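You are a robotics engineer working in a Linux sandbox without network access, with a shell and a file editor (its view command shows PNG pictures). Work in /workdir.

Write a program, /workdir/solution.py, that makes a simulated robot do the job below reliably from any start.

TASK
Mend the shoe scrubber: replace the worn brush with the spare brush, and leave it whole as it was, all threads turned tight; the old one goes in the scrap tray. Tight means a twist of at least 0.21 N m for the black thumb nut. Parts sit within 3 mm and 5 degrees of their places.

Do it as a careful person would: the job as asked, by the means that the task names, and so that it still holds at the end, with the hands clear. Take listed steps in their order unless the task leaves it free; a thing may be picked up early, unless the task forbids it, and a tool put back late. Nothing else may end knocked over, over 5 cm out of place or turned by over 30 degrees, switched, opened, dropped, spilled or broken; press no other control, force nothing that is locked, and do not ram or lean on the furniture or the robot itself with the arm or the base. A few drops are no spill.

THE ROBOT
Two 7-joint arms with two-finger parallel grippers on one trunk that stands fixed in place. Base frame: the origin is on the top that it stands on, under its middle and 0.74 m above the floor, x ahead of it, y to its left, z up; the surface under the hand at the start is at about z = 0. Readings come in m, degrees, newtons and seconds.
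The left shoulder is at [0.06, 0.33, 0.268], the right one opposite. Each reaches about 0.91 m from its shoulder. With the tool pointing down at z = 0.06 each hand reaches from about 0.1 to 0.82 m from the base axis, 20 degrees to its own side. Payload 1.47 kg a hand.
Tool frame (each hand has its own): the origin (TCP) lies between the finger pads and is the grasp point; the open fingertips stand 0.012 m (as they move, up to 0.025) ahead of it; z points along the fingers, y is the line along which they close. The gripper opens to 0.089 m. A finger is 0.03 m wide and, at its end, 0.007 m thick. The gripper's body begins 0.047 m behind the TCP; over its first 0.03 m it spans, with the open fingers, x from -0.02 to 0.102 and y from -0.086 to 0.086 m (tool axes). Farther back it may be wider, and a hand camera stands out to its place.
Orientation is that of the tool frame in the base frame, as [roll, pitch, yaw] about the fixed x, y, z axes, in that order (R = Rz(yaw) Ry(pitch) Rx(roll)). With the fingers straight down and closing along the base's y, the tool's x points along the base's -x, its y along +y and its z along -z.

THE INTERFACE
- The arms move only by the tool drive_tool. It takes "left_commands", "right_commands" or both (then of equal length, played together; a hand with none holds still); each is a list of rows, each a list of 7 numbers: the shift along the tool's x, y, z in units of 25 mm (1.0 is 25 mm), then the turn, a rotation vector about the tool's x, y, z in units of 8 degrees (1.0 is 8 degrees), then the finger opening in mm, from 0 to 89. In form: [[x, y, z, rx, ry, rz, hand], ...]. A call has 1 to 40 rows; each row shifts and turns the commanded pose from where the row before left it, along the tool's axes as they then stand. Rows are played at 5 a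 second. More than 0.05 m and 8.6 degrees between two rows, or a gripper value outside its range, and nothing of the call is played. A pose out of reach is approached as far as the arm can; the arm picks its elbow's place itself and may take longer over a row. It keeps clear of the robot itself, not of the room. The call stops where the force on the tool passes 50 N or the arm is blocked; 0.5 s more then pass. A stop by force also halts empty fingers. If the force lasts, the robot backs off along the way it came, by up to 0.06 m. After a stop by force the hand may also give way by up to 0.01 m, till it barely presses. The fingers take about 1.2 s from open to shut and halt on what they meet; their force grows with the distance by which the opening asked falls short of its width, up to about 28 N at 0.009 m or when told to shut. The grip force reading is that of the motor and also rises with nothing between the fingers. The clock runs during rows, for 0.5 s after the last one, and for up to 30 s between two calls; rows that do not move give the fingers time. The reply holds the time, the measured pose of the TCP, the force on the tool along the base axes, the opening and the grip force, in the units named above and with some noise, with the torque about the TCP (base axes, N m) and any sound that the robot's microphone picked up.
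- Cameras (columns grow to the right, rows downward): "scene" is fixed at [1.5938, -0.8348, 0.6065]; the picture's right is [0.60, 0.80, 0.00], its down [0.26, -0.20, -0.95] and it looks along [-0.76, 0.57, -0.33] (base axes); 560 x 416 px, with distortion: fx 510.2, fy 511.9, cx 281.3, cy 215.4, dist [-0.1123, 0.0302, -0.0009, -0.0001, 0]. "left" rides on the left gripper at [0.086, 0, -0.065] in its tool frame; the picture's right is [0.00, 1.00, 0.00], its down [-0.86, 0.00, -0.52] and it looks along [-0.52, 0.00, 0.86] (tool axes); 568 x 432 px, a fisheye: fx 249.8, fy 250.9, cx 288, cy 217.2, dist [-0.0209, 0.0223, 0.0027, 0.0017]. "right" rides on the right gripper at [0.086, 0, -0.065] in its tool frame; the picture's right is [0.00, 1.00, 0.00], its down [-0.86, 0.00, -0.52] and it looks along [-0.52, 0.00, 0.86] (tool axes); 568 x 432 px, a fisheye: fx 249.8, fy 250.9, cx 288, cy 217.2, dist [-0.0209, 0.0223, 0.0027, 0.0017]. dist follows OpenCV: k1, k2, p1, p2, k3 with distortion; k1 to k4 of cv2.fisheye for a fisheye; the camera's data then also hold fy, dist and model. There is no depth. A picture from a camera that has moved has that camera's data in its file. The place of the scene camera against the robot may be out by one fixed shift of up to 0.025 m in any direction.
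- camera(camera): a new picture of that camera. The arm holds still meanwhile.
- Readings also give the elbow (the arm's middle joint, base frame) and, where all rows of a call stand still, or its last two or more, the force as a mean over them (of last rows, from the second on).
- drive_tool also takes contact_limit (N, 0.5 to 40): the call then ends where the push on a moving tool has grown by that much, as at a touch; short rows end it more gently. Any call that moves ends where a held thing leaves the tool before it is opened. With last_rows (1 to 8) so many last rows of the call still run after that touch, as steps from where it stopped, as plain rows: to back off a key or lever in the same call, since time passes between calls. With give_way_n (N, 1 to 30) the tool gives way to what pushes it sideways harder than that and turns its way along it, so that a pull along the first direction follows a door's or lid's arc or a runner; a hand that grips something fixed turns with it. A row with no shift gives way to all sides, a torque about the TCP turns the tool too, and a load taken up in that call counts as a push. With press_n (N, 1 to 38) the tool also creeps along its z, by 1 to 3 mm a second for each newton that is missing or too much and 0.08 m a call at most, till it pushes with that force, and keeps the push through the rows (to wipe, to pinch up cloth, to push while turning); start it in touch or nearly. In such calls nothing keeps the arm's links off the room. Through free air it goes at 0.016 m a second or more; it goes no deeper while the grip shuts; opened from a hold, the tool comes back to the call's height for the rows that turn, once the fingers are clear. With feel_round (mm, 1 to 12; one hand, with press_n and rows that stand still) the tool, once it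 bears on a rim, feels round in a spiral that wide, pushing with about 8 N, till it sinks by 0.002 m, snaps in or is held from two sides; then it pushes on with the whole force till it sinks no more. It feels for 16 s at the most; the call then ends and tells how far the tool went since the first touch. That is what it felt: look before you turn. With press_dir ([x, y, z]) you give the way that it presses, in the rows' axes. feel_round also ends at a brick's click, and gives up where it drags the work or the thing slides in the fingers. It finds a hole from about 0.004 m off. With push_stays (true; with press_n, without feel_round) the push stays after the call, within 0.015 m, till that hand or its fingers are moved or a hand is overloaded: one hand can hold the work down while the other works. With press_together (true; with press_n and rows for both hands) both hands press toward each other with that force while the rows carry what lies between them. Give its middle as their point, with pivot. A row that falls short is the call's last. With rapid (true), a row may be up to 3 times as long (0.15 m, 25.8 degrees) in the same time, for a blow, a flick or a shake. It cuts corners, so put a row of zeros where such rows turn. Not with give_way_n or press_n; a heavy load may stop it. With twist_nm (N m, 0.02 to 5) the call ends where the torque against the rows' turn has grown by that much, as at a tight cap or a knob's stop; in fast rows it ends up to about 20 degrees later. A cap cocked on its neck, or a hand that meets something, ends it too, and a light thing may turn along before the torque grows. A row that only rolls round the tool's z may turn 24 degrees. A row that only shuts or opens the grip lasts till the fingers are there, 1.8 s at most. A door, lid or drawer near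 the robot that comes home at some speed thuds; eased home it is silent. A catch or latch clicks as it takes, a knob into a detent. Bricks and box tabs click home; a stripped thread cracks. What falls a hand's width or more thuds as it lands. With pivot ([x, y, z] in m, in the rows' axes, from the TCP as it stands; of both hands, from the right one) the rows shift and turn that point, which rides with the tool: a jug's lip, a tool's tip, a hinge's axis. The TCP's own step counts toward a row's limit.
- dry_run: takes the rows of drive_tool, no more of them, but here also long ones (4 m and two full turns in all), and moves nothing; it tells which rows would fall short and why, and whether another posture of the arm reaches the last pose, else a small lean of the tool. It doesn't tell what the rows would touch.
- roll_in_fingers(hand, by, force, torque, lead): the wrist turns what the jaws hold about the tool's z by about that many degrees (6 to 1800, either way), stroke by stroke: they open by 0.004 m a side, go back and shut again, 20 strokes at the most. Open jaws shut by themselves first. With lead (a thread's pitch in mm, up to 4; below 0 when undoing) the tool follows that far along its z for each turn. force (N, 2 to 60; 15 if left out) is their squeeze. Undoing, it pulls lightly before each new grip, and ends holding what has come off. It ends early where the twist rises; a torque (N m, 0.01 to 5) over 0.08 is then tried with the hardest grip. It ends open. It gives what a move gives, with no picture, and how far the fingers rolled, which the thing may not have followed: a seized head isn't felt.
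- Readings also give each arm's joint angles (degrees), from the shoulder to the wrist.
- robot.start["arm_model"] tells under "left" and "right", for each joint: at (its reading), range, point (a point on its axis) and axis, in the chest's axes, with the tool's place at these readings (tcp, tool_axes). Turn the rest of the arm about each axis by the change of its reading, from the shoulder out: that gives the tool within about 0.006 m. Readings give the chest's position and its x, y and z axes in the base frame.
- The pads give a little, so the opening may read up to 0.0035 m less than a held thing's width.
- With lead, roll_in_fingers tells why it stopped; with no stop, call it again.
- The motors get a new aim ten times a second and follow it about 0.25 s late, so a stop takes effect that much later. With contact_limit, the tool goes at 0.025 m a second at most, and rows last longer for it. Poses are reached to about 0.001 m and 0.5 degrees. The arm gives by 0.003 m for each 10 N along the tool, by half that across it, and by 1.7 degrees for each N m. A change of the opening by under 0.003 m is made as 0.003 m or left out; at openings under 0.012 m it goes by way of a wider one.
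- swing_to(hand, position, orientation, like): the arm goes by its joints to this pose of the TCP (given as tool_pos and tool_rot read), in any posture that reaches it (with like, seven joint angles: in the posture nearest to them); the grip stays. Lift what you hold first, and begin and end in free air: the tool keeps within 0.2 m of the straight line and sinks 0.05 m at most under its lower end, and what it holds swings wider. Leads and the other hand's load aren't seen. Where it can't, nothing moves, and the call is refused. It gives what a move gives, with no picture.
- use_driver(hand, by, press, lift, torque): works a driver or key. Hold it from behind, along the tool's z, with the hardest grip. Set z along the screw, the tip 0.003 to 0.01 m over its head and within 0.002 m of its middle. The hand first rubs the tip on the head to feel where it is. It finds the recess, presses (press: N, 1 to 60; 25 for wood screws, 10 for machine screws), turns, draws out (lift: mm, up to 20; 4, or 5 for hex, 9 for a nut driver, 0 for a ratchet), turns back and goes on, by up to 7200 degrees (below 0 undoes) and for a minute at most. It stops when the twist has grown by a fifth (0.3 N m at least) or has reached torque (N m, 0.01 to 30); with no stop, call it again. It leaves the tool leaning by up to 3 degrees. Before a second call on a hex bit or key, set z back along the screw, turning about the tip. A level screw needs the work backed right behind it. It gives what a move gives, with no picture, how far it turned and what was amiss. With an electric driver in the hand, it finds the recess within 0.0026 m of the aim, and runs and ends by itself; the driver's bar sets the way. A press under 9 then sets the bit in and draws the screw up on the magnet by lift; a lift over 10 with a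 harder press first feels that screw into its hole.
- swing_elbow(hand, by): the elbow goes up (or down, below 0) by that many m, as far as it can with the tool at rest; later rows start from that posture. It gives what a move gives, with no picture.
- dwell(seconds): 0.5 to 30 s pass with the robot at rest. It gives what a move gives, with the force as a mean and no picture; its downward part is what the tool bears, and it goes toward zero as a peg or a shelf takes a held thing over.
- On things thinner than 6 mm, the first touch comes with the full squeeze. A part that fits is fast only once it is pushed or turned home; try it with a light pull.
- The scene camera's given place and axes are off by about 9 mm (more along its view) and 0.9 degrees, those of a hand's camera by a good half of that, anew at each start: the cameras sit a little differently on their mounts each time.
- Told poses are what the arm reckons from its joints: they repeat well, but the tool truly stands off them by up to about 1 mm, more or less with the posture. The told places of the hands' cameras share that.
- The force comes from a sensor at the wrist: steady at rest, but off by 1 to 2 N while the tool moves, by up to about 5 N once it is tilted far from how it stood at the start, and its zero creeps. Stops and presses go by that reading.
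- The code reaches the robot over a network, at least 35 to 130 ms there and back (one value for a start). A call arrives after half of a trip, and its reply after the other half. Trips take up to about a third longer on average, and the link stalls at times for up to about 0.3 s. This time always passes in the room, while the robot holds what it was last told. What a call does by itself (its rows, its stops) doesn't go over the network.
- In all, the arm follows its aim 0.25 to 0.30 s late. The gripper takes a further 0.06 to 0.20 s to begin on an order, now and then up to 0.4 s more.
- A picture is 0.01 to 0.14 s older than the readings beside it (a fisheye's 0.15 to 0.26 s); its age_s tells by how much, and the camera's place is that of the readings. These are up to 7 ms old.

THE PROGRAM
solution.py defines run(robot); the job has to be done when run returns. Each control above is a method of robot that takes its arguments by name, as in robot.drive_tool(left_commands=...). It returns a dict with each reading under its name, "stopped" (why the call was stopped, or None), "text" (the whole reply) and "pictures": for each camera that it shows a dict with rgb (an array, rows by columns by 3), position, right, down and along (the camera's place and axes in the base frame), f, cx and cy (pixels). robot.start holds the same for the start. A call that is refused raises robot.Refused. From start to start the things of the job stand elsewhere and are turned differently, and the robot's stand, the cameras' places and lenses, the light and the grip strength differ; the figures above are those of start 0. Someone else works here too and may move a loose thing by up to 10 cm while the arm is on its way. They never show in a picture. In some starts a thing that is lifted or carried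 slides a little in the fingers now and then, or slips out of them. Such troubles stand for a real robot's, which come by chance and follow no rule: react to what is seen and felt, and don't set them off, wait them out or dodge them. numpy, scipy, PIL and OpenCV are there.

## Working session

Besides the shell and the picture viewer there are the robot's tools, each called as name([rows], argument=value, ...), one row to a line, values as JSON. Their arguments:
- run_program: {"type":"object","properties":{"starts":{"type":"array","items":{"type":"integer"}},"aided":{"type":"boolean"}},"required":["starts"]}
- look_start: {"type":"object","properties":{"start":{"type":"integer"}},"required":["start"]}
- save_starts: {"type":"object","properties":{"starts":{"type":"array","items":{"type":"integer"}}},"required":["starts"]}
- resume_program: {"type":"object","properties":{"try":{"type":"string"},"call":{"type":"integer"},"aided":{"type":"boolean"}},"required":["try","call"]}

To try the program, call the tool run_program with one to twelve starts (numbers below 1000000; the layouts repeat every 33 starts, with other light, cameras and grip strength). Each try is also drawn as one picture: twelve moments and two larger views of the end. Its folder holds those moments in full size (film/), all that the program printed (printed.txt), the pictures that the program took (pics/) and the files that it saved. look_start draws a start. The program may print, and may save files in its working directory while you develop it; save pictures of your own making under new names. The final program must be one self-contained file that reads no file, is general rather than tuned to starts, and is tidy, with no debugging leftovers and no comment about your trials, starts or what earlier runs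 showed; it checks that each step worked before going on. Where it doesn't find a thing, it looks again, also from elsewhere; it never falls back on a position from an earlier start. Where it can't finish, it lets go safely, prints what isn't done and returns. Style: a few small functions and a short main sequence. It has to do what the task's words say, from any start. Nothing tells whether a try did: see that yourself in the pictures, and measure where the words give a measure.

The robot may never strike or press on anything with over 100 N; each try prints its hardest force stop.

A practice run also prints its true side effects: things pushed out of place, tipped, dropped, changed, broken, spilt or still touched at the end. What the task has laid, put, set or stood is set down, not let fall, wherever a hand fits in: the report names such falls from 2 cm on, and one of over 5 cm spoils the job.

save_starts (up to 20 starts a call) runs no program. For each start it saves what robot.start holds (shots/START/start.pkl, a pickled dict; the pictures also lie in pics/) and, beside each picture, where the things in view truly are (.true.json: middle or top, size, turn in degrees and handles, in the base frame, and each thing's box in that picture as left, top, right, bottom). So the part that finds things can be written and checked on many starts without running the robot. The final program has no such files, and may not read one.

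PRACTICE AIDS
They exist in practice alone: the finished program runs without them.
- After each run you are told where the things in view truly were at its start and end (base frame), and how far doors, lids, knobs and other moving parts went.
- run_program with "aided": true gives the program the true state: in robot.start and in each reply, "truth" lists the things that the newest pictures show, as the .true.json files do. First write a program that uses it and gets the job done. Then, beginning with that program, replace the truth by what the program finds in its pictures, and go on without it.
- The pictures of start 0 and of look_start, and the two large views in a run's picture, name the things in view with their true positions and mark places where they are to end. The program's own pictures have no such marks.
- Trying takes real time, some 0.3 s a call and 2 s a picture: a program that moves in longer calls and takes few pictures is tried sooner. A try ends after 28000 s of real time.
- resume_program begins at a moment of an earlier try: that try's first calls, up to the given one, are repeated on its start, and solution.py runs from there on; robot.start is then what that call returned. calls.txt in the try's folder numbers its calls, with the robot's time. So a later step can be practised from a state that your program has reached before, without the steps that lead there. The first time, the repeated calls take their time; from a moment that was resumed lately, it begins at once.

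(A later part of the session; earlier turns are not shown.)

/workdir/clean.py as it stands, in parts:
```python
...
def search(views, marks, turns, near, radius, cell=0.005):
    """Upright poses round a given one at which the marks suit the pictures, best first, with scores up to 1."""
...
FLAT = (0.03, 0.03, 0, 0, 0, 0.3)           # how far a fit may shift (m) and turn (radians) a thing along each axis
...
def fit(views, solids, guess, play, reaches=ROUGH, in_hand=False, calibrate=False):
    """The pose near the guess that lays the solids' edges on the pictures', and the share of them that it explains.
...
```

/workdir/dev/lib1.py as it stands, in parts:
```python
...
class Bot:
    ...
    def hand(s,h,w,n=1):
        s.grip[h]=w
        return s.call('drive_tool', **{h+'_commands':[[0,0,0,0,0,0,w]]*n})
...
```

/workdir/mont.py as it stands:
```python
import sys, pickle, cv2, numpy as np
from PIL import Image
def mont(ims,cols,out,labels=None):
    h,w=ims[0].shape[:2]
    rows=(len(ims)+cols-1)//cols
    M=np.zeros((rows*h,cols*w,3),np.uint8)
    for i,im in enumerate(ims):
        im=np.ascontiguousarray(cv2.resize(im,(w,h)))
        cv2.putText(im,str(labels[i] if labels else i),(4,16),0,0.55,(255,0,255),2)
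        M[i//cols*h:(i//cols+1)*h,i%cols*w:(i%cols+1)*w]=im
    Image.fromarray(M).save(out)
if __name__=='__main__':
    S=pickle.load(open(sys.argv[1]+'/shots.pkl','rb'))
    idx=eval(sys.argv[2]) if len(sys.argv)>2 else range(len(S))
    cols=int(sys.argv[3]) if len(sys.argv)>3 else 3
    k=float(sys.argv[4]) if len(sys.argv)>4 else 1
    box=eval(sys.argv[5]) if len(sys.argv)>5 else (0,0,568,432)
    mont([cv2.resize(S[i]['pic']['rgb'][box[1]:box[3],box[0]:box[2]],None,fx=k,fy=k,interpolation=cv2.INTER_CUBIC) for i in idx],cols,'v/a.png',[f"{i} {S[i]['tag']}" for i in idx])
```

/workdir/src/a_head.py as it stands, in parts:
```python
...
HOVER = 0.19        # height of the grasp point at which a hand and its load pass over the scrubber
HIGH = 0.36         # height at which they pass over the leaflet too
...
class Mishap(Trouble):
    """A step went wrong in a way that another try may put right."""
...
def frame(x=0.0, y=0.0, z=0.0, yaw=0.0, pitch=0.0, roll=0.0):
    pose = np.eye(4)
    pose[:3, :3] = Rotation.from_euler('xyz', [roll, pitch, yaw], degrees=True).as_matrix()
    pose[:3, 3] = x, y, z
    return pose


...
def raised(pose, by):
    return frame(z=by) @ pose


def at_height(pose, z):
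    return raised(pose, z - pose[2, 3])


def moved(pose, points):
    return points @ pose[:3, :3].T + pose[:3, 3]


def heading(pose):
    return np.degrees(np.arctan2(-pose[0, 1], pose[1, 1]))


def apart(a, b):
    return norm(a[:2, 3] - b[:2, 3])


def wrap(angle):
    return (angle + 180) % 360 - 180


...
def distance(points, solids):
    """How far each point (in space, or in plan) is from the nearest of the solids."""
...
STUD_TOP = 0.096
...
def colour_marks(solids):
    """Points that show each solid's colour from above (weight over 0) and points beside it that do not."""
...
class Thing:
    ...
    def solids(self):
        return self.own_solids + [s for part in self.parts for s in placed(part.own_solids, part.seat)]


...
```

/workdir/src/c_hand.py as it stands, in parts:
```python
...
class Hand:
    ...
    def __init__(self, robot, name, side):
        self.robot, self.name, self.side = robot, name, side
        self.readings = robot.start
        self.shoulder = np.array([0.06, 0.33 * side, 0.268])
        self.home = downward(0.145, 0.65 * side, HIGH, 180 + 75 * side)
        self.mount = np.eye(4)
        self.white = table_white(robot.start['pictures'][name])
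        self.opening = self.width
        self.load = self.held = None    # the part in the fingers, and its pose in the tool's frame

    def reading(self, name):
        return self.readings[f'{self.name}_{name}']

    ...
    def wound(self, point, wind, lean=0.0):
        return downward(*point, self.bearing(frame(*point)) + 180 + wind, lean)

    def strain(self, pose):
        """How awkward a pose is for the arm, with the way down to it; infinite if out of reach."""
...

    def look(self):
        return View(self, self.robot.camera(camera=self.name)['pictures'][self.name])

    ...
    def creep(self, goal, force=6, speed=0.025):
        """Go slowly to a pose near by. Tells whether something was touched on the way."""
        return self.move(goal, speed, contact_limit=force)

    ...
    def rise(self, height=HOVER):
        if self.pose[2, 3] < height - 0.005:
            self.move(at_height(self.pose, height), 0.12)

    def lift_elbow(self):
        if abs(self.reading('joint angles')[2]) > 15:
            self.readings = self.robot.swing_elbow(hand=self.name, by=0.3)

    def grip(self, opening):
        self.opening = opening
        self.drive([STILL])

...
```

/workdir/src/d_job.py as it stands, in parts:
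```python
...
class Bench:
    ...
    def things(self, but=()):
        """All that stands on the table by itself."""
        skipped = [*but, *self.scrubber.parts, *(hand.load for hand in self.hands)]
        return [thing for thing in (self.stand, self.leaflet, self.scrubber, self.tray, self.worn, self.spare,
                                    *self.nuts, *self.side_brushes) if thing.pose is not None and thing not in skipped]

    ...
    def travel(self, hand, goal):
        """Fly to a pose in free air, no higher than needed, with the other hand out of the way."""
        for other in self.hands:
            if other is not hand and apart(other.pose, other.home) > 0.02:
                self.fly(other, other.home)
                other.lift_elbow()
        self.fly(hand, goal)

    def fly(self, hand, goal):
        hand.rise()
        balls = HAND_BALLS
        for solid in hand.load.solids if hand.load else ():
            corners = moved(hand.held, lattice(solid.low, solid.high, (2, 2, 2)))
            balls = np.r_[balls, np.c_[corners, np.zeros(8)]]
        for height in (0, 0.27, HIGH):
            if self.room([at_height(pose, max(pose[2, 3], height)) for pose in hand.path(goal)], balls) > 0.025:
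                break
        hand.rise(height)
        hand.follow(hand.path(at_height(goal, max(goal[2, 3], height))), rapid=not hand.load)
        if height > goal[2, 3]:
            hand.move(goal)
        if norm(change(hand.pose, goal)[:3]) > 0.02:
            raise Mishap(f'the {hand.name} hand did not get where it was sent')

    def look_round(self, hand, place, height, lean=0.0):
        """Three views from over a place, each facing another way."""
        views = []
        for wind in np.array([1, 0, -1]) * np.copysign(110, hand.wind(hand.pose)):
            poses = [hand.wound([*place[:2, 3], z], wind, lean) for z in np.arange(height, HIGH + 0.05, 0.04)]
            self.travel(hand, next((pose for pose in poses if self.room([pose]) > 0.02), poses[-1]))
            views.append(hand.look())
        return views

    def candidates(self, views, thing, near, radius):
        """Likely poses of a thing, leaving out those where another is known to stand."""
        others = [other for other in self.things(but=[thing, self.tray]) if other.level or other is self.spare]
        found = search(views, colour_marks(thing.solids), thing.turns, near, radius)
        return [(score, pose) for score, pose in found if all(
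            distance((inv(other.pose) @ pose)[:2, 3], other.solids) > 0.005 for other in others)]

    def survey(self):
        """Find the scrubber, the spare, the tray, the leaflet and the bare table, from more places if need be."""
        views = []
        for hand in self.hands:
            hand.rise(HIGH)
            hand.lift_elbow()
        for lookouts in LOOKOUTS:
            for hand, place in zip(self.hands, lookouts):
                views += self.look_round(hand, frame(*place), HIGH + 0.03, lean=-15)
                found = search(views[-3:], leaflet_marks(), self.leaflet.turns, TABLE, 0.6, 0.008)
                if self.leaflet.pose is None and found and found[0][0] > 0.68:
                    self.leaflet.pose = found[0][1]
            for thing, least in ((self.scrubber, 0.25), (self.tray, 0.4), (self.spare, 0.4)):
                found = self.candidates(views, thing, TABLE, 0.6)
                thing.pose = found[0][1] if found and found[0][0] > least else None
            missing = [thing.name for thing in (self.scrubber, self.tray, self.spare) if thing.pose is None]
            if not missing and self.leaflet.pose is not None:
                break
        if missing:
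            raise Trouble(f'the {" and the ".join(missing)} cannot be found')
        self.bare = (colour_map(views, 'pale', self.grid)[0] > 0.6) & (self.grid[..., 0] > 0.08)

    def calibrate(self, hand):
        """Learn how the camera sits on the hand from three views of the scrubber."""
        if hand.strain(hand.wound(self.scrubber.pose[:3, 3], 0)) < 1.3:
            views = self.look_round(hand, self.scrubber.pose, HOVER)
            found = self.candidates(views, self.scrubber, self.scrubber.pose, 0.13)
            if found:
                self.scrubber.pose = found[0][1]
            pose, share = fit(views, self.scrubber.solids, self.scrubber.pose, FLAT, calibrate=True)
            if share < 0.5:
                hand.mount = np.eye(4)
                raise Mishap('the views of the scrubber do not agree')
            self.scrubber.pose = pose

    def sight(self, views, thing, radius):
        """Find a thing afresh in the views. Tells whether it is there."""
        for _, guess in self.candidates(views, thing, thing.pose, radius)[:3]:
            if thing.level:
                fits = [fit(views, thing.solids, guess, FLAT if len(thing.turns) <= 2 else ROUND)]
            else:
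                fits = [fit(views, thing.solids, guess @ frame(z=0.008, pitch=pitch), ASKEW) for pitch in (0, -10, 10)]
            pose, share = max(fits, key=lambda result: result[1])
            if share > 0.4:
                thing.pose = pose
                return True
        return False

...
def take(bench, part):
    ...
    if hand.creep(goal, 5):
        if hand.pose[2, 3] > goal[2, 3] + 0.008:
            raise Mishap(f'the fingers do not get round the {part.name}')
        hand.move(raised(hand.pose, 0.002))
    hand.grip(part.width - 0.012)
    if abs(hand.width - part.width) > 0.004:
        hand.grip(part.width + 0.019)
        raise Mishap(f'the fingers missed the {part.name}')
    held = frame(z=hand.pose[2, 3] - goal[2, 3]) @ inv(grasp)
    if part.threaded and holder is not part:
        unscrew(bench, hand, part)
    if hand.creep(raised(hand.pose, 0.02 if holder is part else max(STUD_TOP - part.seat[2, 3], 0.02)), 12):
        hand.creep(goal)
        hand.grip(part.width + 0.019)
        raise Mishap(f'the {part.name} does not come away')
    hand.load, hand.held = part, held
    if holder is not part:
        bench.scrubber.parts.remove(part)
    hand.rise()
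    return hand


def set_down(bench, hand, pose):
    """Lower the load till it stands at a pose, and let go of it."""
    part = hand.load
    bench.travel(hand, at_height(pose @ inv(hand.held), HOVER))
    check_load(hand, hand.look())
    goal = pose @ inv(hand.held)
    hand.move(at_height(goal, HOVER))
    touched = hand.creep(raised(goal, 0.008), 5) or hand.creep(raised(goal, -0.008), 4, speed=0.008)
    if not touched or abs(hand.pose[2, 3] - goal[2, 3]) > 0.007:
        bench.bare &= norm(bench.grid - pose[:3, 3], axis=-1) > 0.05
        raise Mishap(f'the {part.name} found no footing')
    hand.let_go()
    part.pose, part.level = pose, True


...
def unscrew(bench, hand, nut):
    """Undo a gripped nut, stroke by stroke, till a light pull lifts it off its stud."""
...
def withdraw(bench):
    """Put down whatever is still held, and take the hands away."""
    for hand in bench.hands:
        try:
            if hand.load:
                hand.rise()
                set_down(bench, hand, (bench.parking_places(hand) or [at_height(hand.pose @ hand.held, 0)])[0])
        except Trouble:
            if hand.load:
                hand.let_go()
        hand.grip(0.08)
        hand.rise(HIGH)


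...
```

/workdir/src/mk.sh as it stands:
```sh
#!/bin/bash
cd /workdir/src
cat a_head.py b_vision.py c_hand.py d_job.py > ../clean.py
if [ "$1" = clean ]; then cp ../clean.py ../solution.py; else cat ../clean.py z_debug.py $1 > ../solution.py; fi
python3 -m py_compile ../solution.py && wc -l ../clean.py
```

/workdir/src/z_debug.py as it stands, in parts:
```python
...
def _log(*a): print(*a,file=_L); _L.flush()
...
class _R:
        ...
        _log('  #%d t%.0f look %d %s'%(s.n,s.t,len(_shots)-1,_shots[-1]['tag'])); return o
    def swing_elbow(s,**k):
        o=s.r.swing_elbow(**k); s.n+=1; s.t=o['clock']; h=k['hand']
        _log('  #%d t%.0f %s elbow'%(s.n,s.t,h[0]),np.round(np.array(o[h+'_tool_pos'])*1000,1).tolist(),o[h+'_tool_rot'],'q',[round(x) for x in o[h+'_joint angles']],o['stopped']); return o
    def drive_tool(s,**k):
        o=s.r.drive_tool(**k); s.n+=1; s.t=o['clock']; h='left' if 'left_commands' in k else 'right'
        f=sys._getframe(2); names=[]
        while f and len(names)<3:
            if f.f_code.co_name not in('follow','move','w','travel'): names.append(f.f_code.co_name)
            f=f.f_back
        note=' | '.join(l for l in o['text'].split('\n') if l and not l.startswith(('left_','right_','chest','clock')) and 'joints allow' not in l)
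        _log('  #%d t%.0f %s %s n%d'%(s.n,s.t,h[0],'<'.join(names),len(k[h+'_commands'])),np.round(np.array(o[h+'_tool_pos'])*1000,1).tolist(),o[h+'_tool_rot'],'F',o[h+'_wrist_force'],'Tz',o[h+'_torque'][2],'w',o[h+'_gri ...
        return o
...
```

```bash
cd /workdir; cat > lg <<'E'
#!/bin/bash
# lg run from-pattern count width
awk -v p="$2" '$0 ~ p {f=1} f' runs/$1/log.txt | head -${3:-40} | sed -e 's/ q \[[^]]*\]//' -e 's/the force on the tool changed by as much as was asked.*/TOUCH/' -e 's/<persist//; s/<run//' | cut -c1-${4:-200}
E
chmod +x lg; ./lg 014_start1 ">> scrap" 75 | awk 'NR>17'
```

```text
  #177 t350 look 27 locate
   search [(0.72, 400, -165, 60), (0.38, 320, -175, 144), (0.34, 375, -85, -23)]
   fit sight 1 (400.0 -165.0 0.0|0.0 0.0 60.0) -> (398.6 -160.3 0.0|0.0 0.0 59.4) share 0.98
   sight scrap tray True [([0.398, -0.16, 0.018], -121.0, 0)]
>> set_down ['left', '']
  #178 t352 l fly<set_down<scrap n5 [406.8, -147.0, 189.2] [179.6, 0.1, -120.8] F [-0.3, -0.2, -0.7] Tz 0.0 w 0.0357 
  #179 t352 look 28 set_down
   fit check_load 1 (399.0 -159.7 162.3|0.4 -0.1 59.2) -> (399.4 -159.6 160.6|0.4 1.0 59.3) share 0.56
   held (14.7 -0.3 28.6|-180.0 -1.1 179.9) [([0.399, -0.16, 0.178], -121.0, 0)]
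  #180 t353 l set_down<scrap n2 [405.1, -148.0, 191.1] [-179.8, 0.9, -120.8] F [-0.1, -0.3, -0.7] Tz 0.0 w 0.0357 
  #181 t360 l creep<set_down<scrap n32 [405.7, -148.3, 41.8] [179.8, 1.3, -120.8] F [0.3, -0.2, -0.4] Tz 0.01 w 0.0357 
  #182 t363 l creep<set_down<scrap n12 [406.0, -148.3, 32.5] [179.9, 1.0, -120.9] F [-0.2, -0.5, 0.3] Tz -0.01 w 0.0357 stopped in row 10 (left hand): TOUCH
  #183 t364 l grip<let_go<set_down n1 [405.7, -147.4, 32.1] [-179.8, 1.2, -120.5] F [0.0, -0.2, 0.3] Tz 0.0 w 0.05 
  #184 t366 l rise<let_go<set_down n8 [405.3, -148.6, 190.4] [-180.0, 1.4, -120.6] F [0.0, -0.4, 0.5] Tz -0.01 w 0.05 
  #185 t366 look 29 locate
   search [(0.7, 398, -160, 57), (0.35, 418, -235, -26), (0.33, 328, -190, -26), (0.28, 383, -75, -26)]
   fit sight 1 (418.6 -235.3 0.0|0.0 0.0 -26.6) -> (417.4 -241.9 0.0|0.0 0.0 -30.8) share 0.24
   fit sight 1 (328.6 -190.3 0.0|0.0 0.0 -26.6) -> (317.1 -182.0 0.0|0.0 0.0 -30.8) share 0.24
   fit sight 1 (383.6 -75.3 0.0|0.0 0.0 -26.6) -> (379.0 -77.8 0.0|0.0 0.0 -30.4) share 0.26
   sight scrap tray False [([0.398, -0.16, 0.018], -121.0, 0)]
  #186 t368 l fly<look_round<locate n4 [399.4, -159.8, 360.4] [-179.9, 0.0, -165.2] F [0.3, -0.1, 0.1] Tz 0.0 w 0.05 
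  #187 t368 look 30 look_round
  #188 t370 l fly<look_round<locate n7 [397.9, -160.5, 359.6] [179.9, 0.1, -55.5] F [0.2, -0.1, 0.3] Tz 0.0 w 0.05 
  #189 t370 look 31 look_round
  #190 t372 l fly<look_round<locate n7 [398.9, -160.5, 359.8] [-180.0, 0.1, 54.7] F [-0.1, -0.3, 0.3] Tz 0.0 w 0.05 
  #191 t372 look 32 look_round
   search [(0.75, 398, -160, 61), (0.31, 413, -240, -30)]
!! scrap Mishap('the scrap tray is not to be seen where it was')
>> scrap ['worn brush']
>> take ['worn brush']
  #192 t376 l fly<take<bring n16 [146.5, 651.6, 361.3] [180.0, 0.0, 74.6] F [0.0, -0.2, 0.2] Tz 0.01 w 0.05 
  #193 t378 l elbow [147.0, 650.7, 361.4] [-179.9, 0.0, 74.6] None
  #194 t381 r fly<take<bring n11 [406.6, -147.4, 190.0] [179.9, 0.1, -120.6] F [0.2, -0.3, -0.2] Tz 0.01 w 0.0547 
  #195 t381 look 33 locate
   search [(0.79, 403, -160, 61), (0.29, 318, -165, 129), (0.21, 303, -65, 17), (0.21, 353, -245, 61)]
   fit sight 1 (403.6 -160.3 0.0|0.0 0.0 61.4) -> (401.6 -159.9 0.0|0.0 0.0 59.3) share 0.68
   sight worn brush True [([0.398, -0.161, 0.02], -120.0, 0)]
  #196 t382 r fly<take<bring n2 [409.3, -147.7, 189.7] [-179.7, -0.2, -120.6] F [0.3, -0.5, 0.0] Tz 0.01 w 0.0547 
  #197 t388 r creep<take<bring n25 [409.7, -147.4, 72.8] [179.9, 0.1, -120.6] F [0.0, -0.2, -0.1] Tz 0.01 w 0.0547 
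  #198 t388 look 34 take
   fit confirm 1 (401.6 -159.9 0.0|0.0 0.0 59.3) -> (401.5 -160.3 0.0|0.0 0.0 59.8) share 0.69
  #199 t389 r take<bring<scrap n2 [408.9, -147.9, 71.9] [179.9, 0.1, -120.6] F [-0.1, -0.2, -0.2] Tz 0.01 w 0.0547 
  #200 t392 r creep<take<bring n10 [409.1, -146.4, 26.1] [-179.8, -0.3, -120.0] F [0.1, -0.3, 0.2] Tz 0.02 w 0.0547 
  #201 t393 r grip<take<bring n1 [409.7, -145.6, 28.4] [-180.0, 0.0, -120.0] F [-1.0, 0.2, 6.0] Tz 0.02 w 0.036 
  #202 t395 r creep<take<bring n5 [409.0, -146.4, 46.1] [-179.8, -0.2, -120.0] F [0.1, -0.4, -0.7] Tz 0.01 w 0.036 
  #203 t398 r rise<take<bring n7 [409.3, -146.6, 190.4] [-179.8, -0.2, -120.0] F [-0.1, -0.4, -0.7] Tz 0.01 w 0.036 
  #204 t401 r fly<bring<scrap n13 [461.5, -129.0, 190.3] [-179.6, 0.0, -30.5] F [0.1, -0.5, -0.7] Tz 0.01 w 0.036 
  #205 t401 look 35 locate
   search [(0.53, 413, -165, -120), (0.47, 388, -200, -120), (0.43, 348, -270, -120), (0.42, 323, -185, -28)]
   fit sight 1 (413.6 -165.3 0.0|0.0 0.0 -120.6) -> (408.5 -160.9 0.0|0.0 0.0 -120.2) share 1.00
   sight scrap tray True [([0.407, -0.163, 0.018], -120.0, 0)]
  #206 t404 r fly<bring<scrap n13 [504.9, -234.4, 189.4] [-179.7, 0.5, 59.6] F [0.0, -0.6, -0.6] Tz 0.01 w 0.036 
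  #207 t404 look 36 locate
   search [(0.81, 403, -160, -122), (0.42, 493, -135, 153), (0.39, 428, -245, 149)]
   fit sight 1 (403.5 -160.9 0.0|0.0 0.0 -122.2) -> (409.5 -167.5 0.0|0.0 0.0 -120.3) share 0.56
   sight scrap tray True [([0.407, -0.163, 0.018], -120.0, 0)]
>> set_down ['right', '']
  #208 t406 r fly<set_down<scrap n5 [401.6, -181.3, 189.8] [179.8, 0.0, 60.0] F [0.2, -0.5, -0.8] Tz 0.01 w 0.036 
```

```bash
cd /workdir; grep -n -A8 ">> set_down" runs/014_start41/log.txt | cut -c1-520 | head -24; grep -B3 "did not get" runs/014_start62/log.txt | cut -c1-520 | head; grep -n -B8 "!!" runs/014_start118/log.txt | head -22 | cut -c1-200
```

```text
88:>> set_down ['right', '']
89-  #70 t136 r fly<set_down<park n20 [419.8, 10.3, 190.1] [179.8, 0.2, 14.9] F [0.3, 0.1, -0.5] Tz 0.0 w 0.0316 q [-80, -100, 58, 108, 90, 124, -20] 
90-  #71 t136 look 11 set_down
91-   fit check_load 1 (419.7 10.2 162.4|-0.2 0.2 14.9) -> (421.4 10.3 162.5|-0.2 1.0 14.9) share 1.00
92-   held (1.6 0.4 27.6|-180.0 -0.8 -0.0) [([0.456, -0.2, 0.093], 40.0, 0), ([0.42, 0.01, 0.173], 110.0, 0)]
93-  #72 t137 r set_down<park<take_off n2 [418.3, 9.7, 190.1] [-179.8, -0.9, 14.9] F [0.3, 0.1, -0.1] Tz 0.01 w 0.0316 q [-78, -99, 59, 109, 89, 122, -20] 
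94-  #73 t139 r creep<set_down<park n32 [417.6, 10.1, 175.2] [-179.8, -0.8, 14.9] F [0.2, 0.2, -0.3] Tz 0.01 w 0.0316 q [-75, -96, 64, 111, 86, 116, -20] right hand out of reach, approached as far as the arm can: row 4 (row 4: the arm would meet the robot's body; short by 0.005 m and 0.0 degrees)
95-  #74 t147 r creep<set_down<park n40 [417.7, 10.1, 175.2] [-179.8, -0.8, 14.9] F [0.3, 0.2, -0.3] Tz 0.0 w 0.0316 q [-75, -96, 64, 111, 87, 116, -20] 
96-  #75 t156 r creep<set_down<park n40 [417.7, 10.1, 175.2] [-179.8, -0.8, 15.0] F [0.5, 0.2, -0.2] Tz 0.01 w 0.0316 q [-75, -96, 64, 111, 87, 116, -20] 
--
101:>> set_down ['right', '']
102-  #77 t162 r rise<fly<set_down n2 [418.1, 10.0, 189.7] [-179.8, -0.9, 14.9] F [0.2, 0.1, -0.4] Tz 0.0 w 0.0316 q [-76, -94, 62, 109, 85, 117, -20] 
103-  #78 t162 r fly<set_down<park n5 [412.2, 5.3, 189.8] [-179.9, -0.9, 16.5] F [0.2, 0.2, -0.3] Tz 0.0 w 0.0316 q [-75, -94, 62, 111, 84, 117, -22] right hand out of reach, approached as far as the arm can: row 1 (row 1: the arm would meet the robot's body; short by 0.025 m and 6.0 degrees)
104-!! set_down Mishap('the right hand did not get where it was sent')
105->> take_off ['thumb nut']
106->> park ['right']
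107:>> set_down ['right', '']
108-  #79 t163 r fly<set_down<park n5 [412.3, 5.5, 189.9] [-179.8, -0.9, 16.5] F [0.2, 0.1, -0.2] Tz 0.0 w 0.0316 q [-75, -94, 62, 111, 84, 117, -22] right hand out of reach, approached as far as the arm can: row 1 (row 1: the arm would meet the robot's body; short by 0.03 m and 7.0 degrees)
109-!! set_down Mishap('the right hand did not get where it was sent')
110->> take_off ['thumb nut']
111->> park ['right']
112:>> set_down ['right', '']
113-  #80 t164 r fly<set_down<park n5 [412.3, 5.4, 189.8] [-179.8, -0.9, 16.5] F [0.1, 0.1, -0.2] Tz 0.0 w 0.0316 q [-75, -94, 62, 111, 84, 117, -22] right hand out of reach, approached as far as the arm can: row 1 (row 1: the arm would meet the robot's body; short by 0.03 m and 7.0 degrees)
114-!! set_down Mishap('the right hand did not get where it was sent')
   fit sight 1 (379.0 -146.7 0.0|0.0 0.0 74.8) -> (363.7 -165.0 0.0|0.0 0.0 77.1) share 0.00
   sight scrap tray False [([0.417, -0.266, 0.018], -103.0, 0)]
  #190 t405 l fly<look_round<locate n5 [424.1, -246.2, 254.5] [-179.9, -0.2, -128.0] F [-0.3, -0.4, 0.0] Tz -0.01 w 0.05 q [60, 62, -16, 18, 14, 101, -73] left hand out of reach, approached as far as the arm can: row 2 (row 2: the arm is stretched; short by 0.021 m and 8.0 degrees) | head pan, tilt: [0.9, 65.1]
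!! scrap Mishap('the left hand did not get where it was sent')
114-   sight scrubber False [([0.197, 0.093, 0.048], -98.0, 0)]
115-  #84 t163 r fly<look_round<locate n6 [196.8, 92.0, 360.2] [179.9, 0.1, -178.0] F [-0.2, 0.1, -0.4] Tz -0.01 w 0.0499 q [37, -8, 32, 103, 4, 84, -114] 
116-  #85 t163 look 14 look_round
117-  #86 t166 r fly<look_round<locate n7 [196.2, 91.6, 359.8] [179.9, 0.3, 72.2] F [-0.2, 0.1, -0.4] Tz -0.01 w 0.0499 q [29, -8, 40, 102, 5, 85, -4] 
118-  #87 t166 look 15 look_round
119-  #88 t168 r fly<look_round<locate n7 [195.4, 92.7, 359.8] [180.0, 0.0, -38.0] F [-0.2, -0.2, -0.3] Tz -0.01 w 0.0499 q [15, -11, 51, 102, 9, 85, 103] 
120-  #89 t168 look 16 look_round
121-   search [(0.78, 196, 92, 80), (0.3, 191, 52, 84), (0.22, 146, 102, 80), (0.21, 246, 87, 80)]
122:!! take Mishap('the scrubber is not to be seen where it was')
--
131-   sight scrubber False [([0.197, 0.093, 0.048], -98.0, 0)]
132-  #92 t173 r fly<look_round<locate n7 [196.5, 91.6, 360.3] [179.7, 0.0, -177.9] F [-0.3, 0.1, -0.6] Tz 0.0 w 0.0499 q [53, -7, 17, 103, 2, 84, -112] 
133-  #93 t173 look 18 look_round
134-  #94 t175 r fly<look_round<locate n7 [195.7, 92.9, 359.6] [179.8, 0.3, 72.1] F [-0.5, 0.0, -0.2] Tz -0.01 w 0.0499 q [46, -7, 24, 102, 3, 84, -2] 
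135-  #95 t175 look 19 look_round
136-  #96 t177 r fly<look_round<locate n7 [196.2, 92.0, 360.7] [-179.9, -0.1, -37.9] F [-0.3, 0.1, -0.2] Tz -0.01 w 0.0499 q [39, -8, 30, 102, 4, 84, 107] 
137-  #97 t177 look 20 look_round
138-   search [(0.79, 196, 92, 82), (0.29, 191, 57, 82), (0.22, 246, 87, 82), (0.22, 141, 102, 78)]
139:!! take Mishap('the scrubber is not to be seen where it was')
--
148-   sight scrubber False [([0.197, 0.093, 0.048], -98.0, 0)]
149-  #100 t182 r fly<look_round<locate n6 [195.9, 92.1, 360.4] [179.8, 0.4, -177.8] F [-0.2, 0.0, -0.2] Tz -0.01 w 0.0499 q [68, -7, 4, 103, 0, 84, -110] 
```

```bash
cd /workdir; grep -n "elbow\|fly<" runs/014_start41/log.txt | head -24 | sed -e 's/F \[[^]]*\] Tz [^ ]* w [^ ]*//' | cut -c1-190; grep -n "twist" runs/014_start41/log.txt | head -3 | cut -c1-200; echo; sed -n '100,114p' runs/014_start118/log.txt | cut -c1-200; grep mount runs/014_start118/log.txt;  echo; ./lg 014_start0 ">> scrap" 24 220
```

```text
3:  #3 t5 r elbow [550.0, -330.7, 359.8] [180.0, 0.0, 179.9] q [-70, 9, 76, 92, -9, 86, -173] None
4:  #4 t8 r fly<look_round<survey n14 [144.4, -649.3, 360.2] [179.9, 0.1, -75.2]  q [-144, -47, 43, 120, 30, 97, -33] 
5:  #5 t10 r elbow [144.5, -649.4, 360.2] [179.9, 0.1, -75.1] q [-109, -32, 24, 121, 12, 88, -14] None
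6:  #6 t12 l fly<look_round<survey n6 [360.3, 360.1, 389.9] [-179.7, 15.1, -104.2]  q [10, -36, -2, 124, -16, 90, -97] 
8:  #8 t14 l fly<look_round<survey n7 [360.3, 359.8, 389.9] [-179.7, 15.4, 5.7]  q [-13, -19, 6, 108, 1, 107, -2] 
10:  #10 t16 l fly<look_round<survey n7 [360.6, 360.2, 389.8] [-179.9, 15.6, 115.9]  q [-37, -37, 12, 123, 23, 93, 90] 
13:  #12 t18 l fly<look_round<survey n8 [144.1, 650.1, 362.2] [-179.8, -0.2, 75.0]  q [-37, -33, -27, 121, -14, 89, 15] 
14:  #13 t19 l elbow [144.3, 650.2, 361.7] [-179.9, -0.2, 75.0] q [-49, -30, -19, 121, -10, 88, 10] None
15:  #14 t23 r fly<look_round<survey n13 [359.8, -219.4, 390.1] [179.9, 15.1, 130.3]  q [-29, -47, 36, 122, 14, 88, -130] 
17:  #16 t25 r fly<look_round<survey n7 [359.7, -220.6, 390.2] [-179.9, 15.0, 19.8]  q [-74, -50, 54, 102, 30, 120, -42] 
19:  #18 t27 r fly<look_round<survey n7 [360.2, -219.9, 389.7] [-179.8, 14.9, -89.7]  q [-96, -73, 36, 113, 58, 138, 45] 
26:  #20 t30 r fly<look_round<calibrate n6 [539.0, -130.4, 189.4] [179.7, 0.2, -87.4]  q [-102, -94, 62, 102, 88, 118, 64] 
28:  #22 t32 r fly<look_round<calibrate n7 [540.7, -129.6, 189.9] [179.7, 0.1, 23.1]  q [-101, -93, 63, 102, 87, 117, -46] 
30:  #24 t34 r fly<look_round<calibrate n7 [539.6, -130.0, 189.9] [179.7, -0.1, 132.4]  q [-100, -91, 64, 103, 86, 115, -156] 
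38:  #26 t37 r fly<take<take_off n6 [623.1, -61.5, 190.3] [179.8, 0.2, 39.9]  q [-114, -86, 68, 74, 92, 113, -48] 
43:  #28 t38 r fly<take<take_off n2 [623.6, -60.8, 190.1] [179.8, 0.1, 40.0]  q [-114, -86, 68, 73, 92, 112, -48] 
89:  #70 t136 r fly<set_down<park n20 [419.8, 10.3, 190.1] [179.8, 0.2, 14.9]  q [-80, -100, 58, 108, 90, 124, -20] 
102:  #77 t162 r rise<fly<set_down n2 [418.1, 10.0, 189.7] [-179.8, -0.9, 14.9]  q [-76, -94, 62, 109, 85, 117, -20] 
103:  #78 t162 r fly<set_down<park n5 [412.2, 5.3, 189.8] [-179.9, -0.9, 16.5]  q [-75, -94, 62, 111, 84, 117, -22] right hand out of reach, approached as far as the arm can: row 1 (row 1: t
108:  #79 t163 r fly<set_down<park n5 [412.3, 5.5, 189.9] [-179.8, -0.9, 16.5]  q [-75, -94, 62, 111, 84, 117, -22] right hand out of reach, approached as far as the arm can: row 1 (row 1: t
113:  #80 t164 r fly<set_down<park n5 [412.3, 5.4, 189.8] [-179.8, -0.9, 16.5]  q [-75, -94, 62, 111, 84, 117, -22] right hand out of reach, approached as far as the arm can: row 1 (row 1: t
118:  #81 t165 r fly<set_down<park n5 [412.3, 5.4, 189.8] [-179.8, -0.9, 16.5]  q [-75, -94, 62, 111, 84, 117, -22] right hand out of reach, approached as far as the arm can: row 1 (row 1: t
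123:  #83 t167 r fly<set_down<withdraw n5 [412.3, 5.4, 189.9] [-179.8, -0.9, 16.5]  q [-75, -94, 62, 111, 84, 117, -22] right hand out of reach, approached as far as the arm can: row 1 (row 
51:  #34 t48 r spin<twist<unscrew n8 [620.4, -61.4, 111.0] [-179.8, -0.3, 166.0] F [-6.7, -1.0, 1.5] Tz -0.04 w 0.0321 q [-111, -96, 69, 80, 100, 110, -175] 
55:  #38 t57 r spin<twist<unscrew n14 [621.8, -61.8, 111.4] [179.9, 0.1, 166.9] F [-4.4, -1.9, -0.1] Tz -0.04 w 0.0312 q [-112, -98, 67, 81, 102, 111, -176] 
59:  #42 t68 r spin<twist<unscrew n15 [621.8, -61.8, 114.5] [179.9, 0.1, 166.6] F [0.5, 0.8, 0.1] Tz -0.01 w 0.0295 q [-112, -98, 66, 81, 103, 112, -175] 

  #79 t154 look 12 locate
   search [(1.0, 370, 35, 75), (0.29, 250, -54, 75), (0.28, 310, -14, 75), (0.27, 290, 160, 75)]
   fit sight 1 (370.0 35.0 0.0|0.0 0.0 75.0) -> (370.0 39.1 0.0|0.0 0.0 75.0) share 1.00
   sight thumb nut True [([0.372, 0.041, 0.011], -1.0, 0), ([0.181, -0.014, 0.094], -98.0, 0)]
>> take_off ['thumb nut']
>> take ['thumb nut']
  #80 t157 l fly<take<take_off n13 [145.0, 650.0, 359.8] [179.9, 0.1, 75.1] F [0.2, 0.3, 0.3] Tz 0.01 w 0.0445 q [-34, -34, -29, 121, -15, 89, 16] 
  #81 t158 l elbow [145.3, 649.8, 359.5] [179.9, 0.0, 75.0] q [-41, -32, -24, 122, -12, 88, 13] None
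  #82 t161 r fly<take<take_off n12 [181.4, -14.3, 190.3] [-179.9, 0.0, 82.6] F [0.0, 0.1, -0.5] Tz -0.01 w 0.0499 q [25, -31, 41, 145, 23, 61, -33] 
  #83 t161 look 13 locate
   search [(0.65, 196, 92, 80), (0.24, 196, 162, 92), (0.17, 316, 47, -3), (0.17, 251, 87, 80)]
   fit sight 1 (196.1 92.3 0.0|0.0 0.0 80.4) -> (194.3 92.1 0.0|0.0 0.0 81.7) share 0.31
   fit sight 1 (196.1 162.3 0.0|0.0 0.0 92.4) -> (199.1 165.7 0.0|0.0 0.0 89.5) share 0.19
   fit sight 1 (316.1 47.3 0.0|0.0 0.0 -3.6) -> (319.2 47.1 0.0|0.0 0.0 -6.2) share 0.07
   sight scrubber False [([0.197, 0.093, 0.048], -98.0, 0)]
mount right (0.0 0.0 0.0|0.0 0.0 0.0)
mount left (2.4 -1.8 16.5|0.4 -0.1 -0.1)

>> scrap ['worn brush']
>> take ['worn brush']
  #181 t361 r fly<take<bring n6 [584.0, -175.9, 189.5] [-179.8, 0.2, 36.9] F [-0.1, 0.1, 0.2] Tz -0.01 w 0.0545 
  #182 t361 look 31 locate
   search [(0.86, 595, -167, 38), (0.2, 680, -287, 34), (0.19, 550, -112, 38), (0.19, 640, -222, 38)]
   fit sight 1 (595.8 -167.5 0.0|0.0 0.0 38.9) -> (596.1 -167.9 0.0|0.0 0.0 36.9) share 0.78
   sight scrubber True [([0.596, -0.169, 0.048], 37.0, 0)]
  #183 t363 r fly<take<bring n2 [583.7, -176.3, 190.7] [179.7, -0.1, 36.9] F [-0.3, 0.2, 0.4] Tz 0.0 w 0.0545 
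  #184 t368 r creep<take<bring n24 [584.6, -177.2, 77.7] [-179.7, -0.3, 36.9] F [-0.2, 0.1, 0.4] Tz 0.01 w 0.0545 
  #185 t368 look 32 take
   fit confirm 1 (596.1 -167.9 0.0|0.0 0.0 36.9) -> (596.1 -167.4 0.0|0.0 0.0 36.8) share 0.71
  #186 t369 r take<bring<scrap n2 [584.2, -176.0, 79.1] [179.7, 0.0, 36.9] F [-0.3, 0.0, 0.2] Tz 0.01 w 0.0545 
  #187 t372 r creep<take<bring n11 [583.7, -176.5, 34.2] [-179.8, 0.2, 36.9] F [-0.1, -0.1, 0.4] Tz 0.0 w 0.0545 
  #188 t373 r grip<take<bring n1 [583.8, -176.6, 34.4] [-179.8, 0.2, 36.9] F [0.1, -0.6, 0.3] Tz -0.05 w 0.0355 
  #189 t377 r creep<take<bring n19 [584.2, -175.9, 113.5] [-179.8, 0.1, 36.9] F [-0.3, -0.5, 0.0] Tz 0.01 w 0.0235 stopped in row 17 (right hand): the held thing left the tool; the commanded pose is now the measured one
  #190 t381 r creep<take<bring n17 [583.9, -175.7, 33.6] [-179.8, 0.2, 36.9] F [-0.5, 0.0, 0.0] Tz 0.0 w 0.0235 
  #191 t382 r grip<take<bring n1 [578.3, -166.9, 33.7] [-179.7, 0.3, 37.4] F [-10.1, 8.6, 3.1] Tz -0.15 w 0.0528 
!! take Mishap('the worn brush does not come away')
>> scrap ['worn brush']
>> take ['worn brush']
  #192 t385 r rise<fly<take n8 [582.7, -176.2, 189.6] [-179.9, 0.0, 36.9] F [-0.4, -0.1, -0.1] Tz 0.01 w 0.0545 
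  #193 t386 r fly<take<bring n2 [584.2, -175.7, 189.5] [-179.9, 0.0, 36.9] F [-0.4, -0.3, 0.1] Tz 0.01 w 0.0545 
  #194 t386 look 33 locate
   search [(0.5, 596, -172, 38), (0.22, 686, -282, 38), (0.17, 621, -212, 34), (0.17, 506, -47, 34)]
```

```bash
cd /workdir; grep -n -B12 -A3 "slipped" runs/014_start5/log.txt | sed -e 's/ q \[[^]]*\]//' | cut -c1-220 | head -30; grep -h "held" runs/014_start*/log.txt runs/013_start*/log.txt | grep -v "#" | cut -d'[' -f1 | tr -d '\n' | sed 's/   held/ /g' | fold -w 230; echo; python3 mont.py runs/014_start0 "[32,33,34]" 3 1
```

```text
345-   fit sight 1 (441.9 -343.6 0.0|0.0 0.0 99.3) -> (441.5 -340.8 0.0|0.0 0.0 98.0) share 0.63
346-   sight worn brush True [([0.442, -0.339, 0.02], 98.0, 0)]
347-  #235 t459 r fly<take<bring n2 [432.8, -282.2, 190.5] [180.0, -35.0, -82.1] F [0.0, -0.2, -0.5] Tz -0.01 w 0.0547 
348-  #236 t465 r creep<take<bring n25 [433.4, -280.1, 72.0] [180.0, -35.1, -82.1] F [0.1, 0.0, -0.3] Tz -0.02 w 0.0547 
349-  #237 t465 look 46 take
350-   fit confirm 1 (441.5 -340.8 0.0|0.0 0.0 98.0) -> (441.7 -343.6 0.0|0.0 0.0 98.1) share 0.53
351-  #238 t466 r take<bring<scrap n2 [433.1, -283.2, 72.1] [179.9, -35.0, -82.1] F [-0.1, 0.1, -0.3] Tz 0.01 w 0.0547 
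352-  #239 t468 r creep<take<bring n11 [433.7, -284.6, 30.6] [180.0, -35.0, -81.6] F [-0.3, 0.1, 0.4] Tz 0.03 w 0.0547 stopped in row 11 (right hand): the force on the tool changed by as much as was asked; the commanded 
353-  #240 t469 r take<bring<scrap n2 [433.3, -284.8, 32.5] [179.9, -35.0, -81.6] F [-0.2, -0.3, -0.5] Tz 0.02 w 0.0547 
354-  #241 t471 r grip<take<bring n1 [433.5, -284.7, 32.7] [180.0, -35.0, -81.6] F [0.4, 0.0, 0.1] Tz 0.02 w 0.0356 
355-  #242 t472 r creep<take<bring n5 [433.3, -284.5, 52.6] [179.9, -34.9, -81.6] F [-0.2, -0.3, -1.2] Tz 0.02 w 0.0356 
356-  #243 t474 r rise<take<bring n7 [433.1, -284.6, 166.9] [-180.0, -34.9, -81.6] F [-0.4, 0.1, -0.8] Tz 0.03 w 0.0239 stopped in row 6 (right hand): the held thing left the tool; the commanded pose is now the measured 
357:!! take Mishap('the worn brush slipped out of the fingers')
358->> scrap ['worn brush']
359->> take ['worn brush']
360-  #244 t475 r rise<fly<take n2 [432.9, -284.8, 190.0] [-180.0, -34.9, -81.6] F [0.0, 0.0, -0.5] Tz 0.0 w 0.0547 
  (0.7 -0.6 27.9|-179.7 -0.6 -30.0)   (0.3 -1.1 29.0|179.6 0.7 150.0)   (0.5 -21.2 54.0|-179.5 0.0 -90.2)   (1.1 21.0 54.8|179.5 -0.0 89.7)   (-0.1 0.6 27.9|-179.1 0.5 -120.0)   (-0.2 -0.7 26.5|179.4 -1.1 30.0)   (0.5 -21.0 54.1|1
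79.8 0.0 -89.7)   (-1.9 20.7 55.2|179.7 0.0 90.1)   (14.7 -0.3 28.6|-180.0 -1.1 179.9)   (16.2 0.5 30.6|180.0 -0.6 -179.8)   (0.1 0.5 27.0|-179.3 0.4 -120.0)   (2.0 -0.1 26.9|179.5 -0.8 30.0)   (0.4 -0.3 28.3|-179.5 0.3 -120.0)   
(-0.5 21.7 54.8|179.8 -0.0 89.6)   (0.3 -21.7 54.2|-179.8 -0.0 -89.6)   (14.8 0.1 29.1|-180.0 0.7 0.4)   (1.6 0.4 27.6|-180.0 -0.8 -0.0)   (-0.3 0.9 27.3|179.1 0.5 120.0)   (1.3 0.7 27.9|180.0 0.0 180.0)   (-0.4 21.0 53.7|179.7 0.
0 90.0)   (0.4 -21.7 54.9|-179.5 -0.0 -89.9)   (16.2 0.7 29.7|-180.0 1.9 -179.6)   (30.5 0.1 57.3|-180.0 35.4 -179.9)   (33.7 0.0 58.0|180.0 35.0 180.0)   (31.0 0.8 57.3|180.0 -38.4 0.6)   (15.3 1.0 30.0|180.0 -2.1 0.1)   (0.4 0.9
 28.4|-179.2 0.5 -120.0)   (0.0 -0.0 28.6|180.0 0.0 150.0)   (-1.1 -21.0 53.9|-179.5 0.0 -90.2)   (-1.3 22.7 55.4|179.5 -0.0 89.9)   (13.7 0.5 28.7|-180.0 0.3 -180.0)   (1.6 -0.3 28.9|179.6 0.3 120.0)   (0.1 -0.5 27.6|-179.5 0.8 -
150.0)   (-0.6 18.0 57.1|179.9 -0.0 89.7)   (-1.1 -21.1 55.2|-179.7 0.0 -90.7)   (13.9 -2.9 28.7|-180.0 -2.3 178.9)   (29.3 -3.0 52.8|180.0 -34.3 -1.2)   (3.5 -0.3 28.0|-179.8 -0.3 -30.0)   (1.7 -0.9 28.5|179.2 1.3 150.0)   (2.0 -
22.0 54.6|-179.9 0.0 -90.2)   (1.7 22.5 53.6|179.9 -0.0 89.6)   (-1.6 0.9 27.5|-178.6 0.8 -120.0)   (0.1 -0.8 28.0|179.4 -1.0 30.0)   (-0.4 -21.3 54.4|180.0 -0.0 -90.3)   (-0.2 21.5 55.4|179.7 0.0 90.2)   (0.8 -0.3 27.5|179.6 -0.8
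 30.0)   (0.8 -0.3 28.3|-179.4 0.3 -120.0)   (-0.5 21.2 54.9|180.0 0.0 90.2)   (0.2 -21.6 55.0|-179.7 -0.0 -89.8)   (0.8 0.4 27.8|179.7 0.2 120.0)   (1.9 0.5 28.7|180.0 0.2 180.0)   (-0.6 20.8 53.6|179.2 -0.0 89.8)   (0.3 -21.8 53
.9|-179.8 0.0 -90.1) 
```

View /workdir/v/a.png

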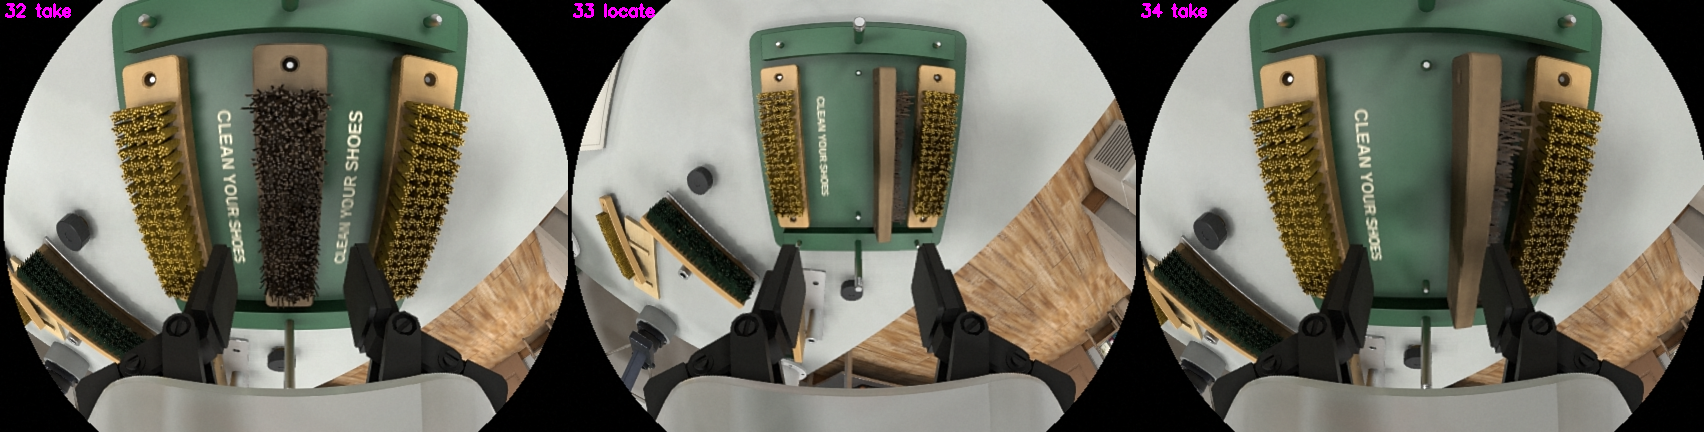

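```bash
cd /workdir/src; cat > ../sub.py <<'E'
def sub(f,a,b):
    f='/workdir/src/'+f; s=open(f).read(); assert s.count(a)==1,(f,s.count(a),a); open(f,'w').write(s.replace(a,b))
def cut(f,a,z,b):
    f='/workdir/src/'+f; s=open(f).read(); i=s.index(a); j=s.index(z,i) if z else len(s); open(f,'w').write(s[:i]+b+s[j:])
E
PYTHONPATH=.. python3 - <<'E'
from sub import *
cut('c_hand.py',"    def lift_elbow(","    def grip(",'''    def go_home(self):
        """Swing out of the way, which also brings the elbow back over the line from shoulder to hand."""
        self.rise(HIGH)
        self.readings = self.robot.swing_to(hand=self.name, position=list(self.home[:3, 3]),
                                            orientation=[180, 0, wrap(heading(self.home) + 180)],
                                            like=[-75, -28, 0, 122, 0, 87, 0])

''')
sub('c_hand.py',"        self.mount = np.eye(4)\n","        self.mount, self.calibrated = np.eye(4), False\n")
sub('c_hand.py',"""    def look(self):""","""    def vantage(self, place, height):
        \"\"\"The point over a place, or as near to that as may be, where the wrist can turn freely.\"\"\"
        points = np.linspace([*place[:2, 3], height], [0.45, 0.25 * self.side, height], 30)
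        return next(point for point in points if self.strain(self.wound(point, 0)) < 1.5)

    def look(self):""")
cut('d_job.py',"        for other in self.hands:\n            if other is not hand","    def fly(","""        for other in self.hands:
            if other is not hand and apart(other.pose, other.home) > 0.02:
                other.go_home()
        if not hand.load and abs(hand.reading('joint angles')[4]) > 65:
            hand.go_home()
        self.fly(hand, goal)

""")
sub('d_job.py',"""            poses = [hand.wound([*place[:2, 3], z], wind, lean) for z in np.arange(height, HIGH + 0.05, 0.04)]""",
"""            poses = [hand.wound(hand.vantage(place, z), wind, lean) for z in np.arange(height, HIGH + 0.05, 0.04)]""")
sub('d_job.py',"""            hand.rise(HIGH)
            hand.lift_elbow()
""","""            hand.go_home()
""")
cut('d_job.py',"    def candidates(","    def survey(",'''    def vacant(self, thing, pose):
        """Whether a thing could be at a pose without being inside another."""
        middle = moved(pose, (thing.solids[0].low + thing.solids[0].high) / 2)
        return not isinstance(thing, Part) or all(distance(moved(inv(other.pose), middle), other.solids) > 0.008
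                                                  for other in self.things(but=[thing, self.tray]))

    def candidates(self, views, thing, near, radius):
        """Likely poses of a thing, with their scores."""
        found = search(views, colour_marks(thing.solids), thing.turns, near, radius)
        return [(score, pose) for score, pose in found if self.vacant(thing, pose)]

''')
cut('d_job.py',"        if hand.strain(hand.wound(self.scrubber.pose[:3, 3], 0)) < 1.3:","    def sight(","""        if apart(frame(*hand.vantage(self.scrubber.pose, HOVER)), self.scrubber.pose) < 0.11:
            views = self.look_round(hand, self.scrubber.pose, HOVER)
            found = self.candidates(views, self.scrubber, self.scrubber.pose, 0.13)
            if found:
                self.scrubber.pose = found[0][1]
            pose, share = fit(views, self.scrubber.solids, self.scrubber.pose, FLAT, calibrate=True)
            if share < 0.5:
                hand.mount = np.eye(4)
                raise Mishap('the views of the scrubber do not agree')
            self.scrubber.pose, hand.calibrated = pose, True

""")
sub('d_job.py',"""        for hand in self.hands:
            for grasp in part.grasps:""","""        for hand in self.hands:
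            for grasp in part.grasps if hand.calibrated else ():""")
sub('d_job.py',"""                fits = [fit(views, thing.solids, guess, FLAT if""","""                fits = [fit(views, thing.solids, at_height(guess, thing.pose[2, 3]), FLAT if""")
cut('d_job.py',"    held = frame(z=hand.pose[2, 3] - goal[2, 3]) @ inv(grasp)","def set_down(",'''    held = frame(z=hand.pose[2, 3] - goal[2, 3]) @ inv(grasp)
    if part.threaded and holder is not part:
        unscrew(bench, hand, part)
    hand.load, hand.held = part, held
    if holder is not part:
        bench.scrubber.parts.remove(part)
    if hand.creep(raised(hand.pose, 0.02 if holder is part else max(STUD_TOP - part.seat[2, 3], 0.02)), 15):
        raise Mishap(f'the {part.name} does not come away')
    hand.rise()
    return hand


''')
sub('d_job.py',"""        hand.grip(0.08)
        hand.rise(HIGH)""","""        hand.grip(0.08)
        hand.go_home()""")
sub('z_debug.py',"""    def swing_elbow(s,**k):
        o=s.r.swing_elbow(**k)""","""    def swing_to(s,**k):
        try: o=s.r.swing_to(**k)
        except s.Refused as e: _log('REFUSED',e,k); raise
        pass""")
sub('z_debug.py',"%s elbow'","%s swing'")
sub('z_debug.py',"and 'joints allow' not in l)","and 'joints allow' not in l and not l.startswith('head pan'))")
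E
sed -i 's/        pass; s.n+=1/        s.n+=1/' z_debug.py; ./mk.sh; cd ../dev; sed -n 1,40p t6.py | cut -c1-200
```

```text
1059 ../clean.py
import pickle,time,sys
exec(open('/workdir/clean.py').read())
TR=pickle.load(open('/workdir/dev/TR.pkl','rb'))
class RB: pass
for st in range(33):
    r=RB(); r.start=pickle.load(open(f'/workdir/shots/{st}/start.pkl','rb')); b=Bench(r); T=TR[st]; t0=time.time()
    def P(n,z=0): c,y,_=T[n][0]; return frame(c[0],c[1],z,y)
    b.scrubber.pose=P('shoe scrubber base'); b.tray.pose=P('scrap'); b.leaflet.pose=P('shoe scrubber leaflet'); b.spare.pose=P('spare brush',0.008)
    b.bare=(b.grid[...,0]>0.08)&(b.grid[...,1]>-0.38)&(b.grid[...,1]<(0.42 if st in(0,8) else 0.7))&(b.grid[...,0]<0.75)
    if 'brush rest' in T: b.bare&=distance(moved(inv(P('brush rest')),b.grid)[...,:2],[box(None,.1,.035,(0,1))])>0
    out=[]
    for p in b.nuts+b.side_brushes+[b.worn,b.spare]:
        h,g,ok=b.best_grasp(p,b.pose_of(p))
        if h is None: out.append('NONE'); continue
        tool=b.pose_of(p)@g; s='%s%.1f'%(h.name[0],b.effort(h,tool,but=[b.holder(p)]))
        h.readings=dict(h.readings); h.readings[h.name+'_tool_pos']=tool[:3,3]; h.readings[h.name+'_tool_rot']=Rotation.from_matrix(tool[:3,:3]).as_euler('xyz',degrees=True)
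        if p.threaded: s+=str(np.round(stroke_range(b,h)).astype(int)) if np.ptp(stroke_range(b,h))<280 else ''
        if p in b.scrubber.parts: b.scrubber.parts.remove(p)
        h.load,h.held=p,inv(g)
        if p not in (b.worn,b.spare) or not ok:
            pl=b.parking_places(h); k=next((k for k,q in enumerate(pl[:60]) if b.best_grasp(p,q)[2]),None)
            if k is None: s+='NOPARK'
            else: p.pose=pl[k]; s+='>%d(%.2f,%.2f)'%(k,*pl[k][:2,3])
        else: s+='>%.1f'%b.best_place(h,p,g)[0]
        h.load=None; out.append(s)
    print(st,'%.0fs'%(time.time()-t0),' '.join(out), np.round(b.hands[0].white-b.hands[0].white[1],2),np.round([b.hands[0].white[1],b.hands[1].white[1]],2))
```

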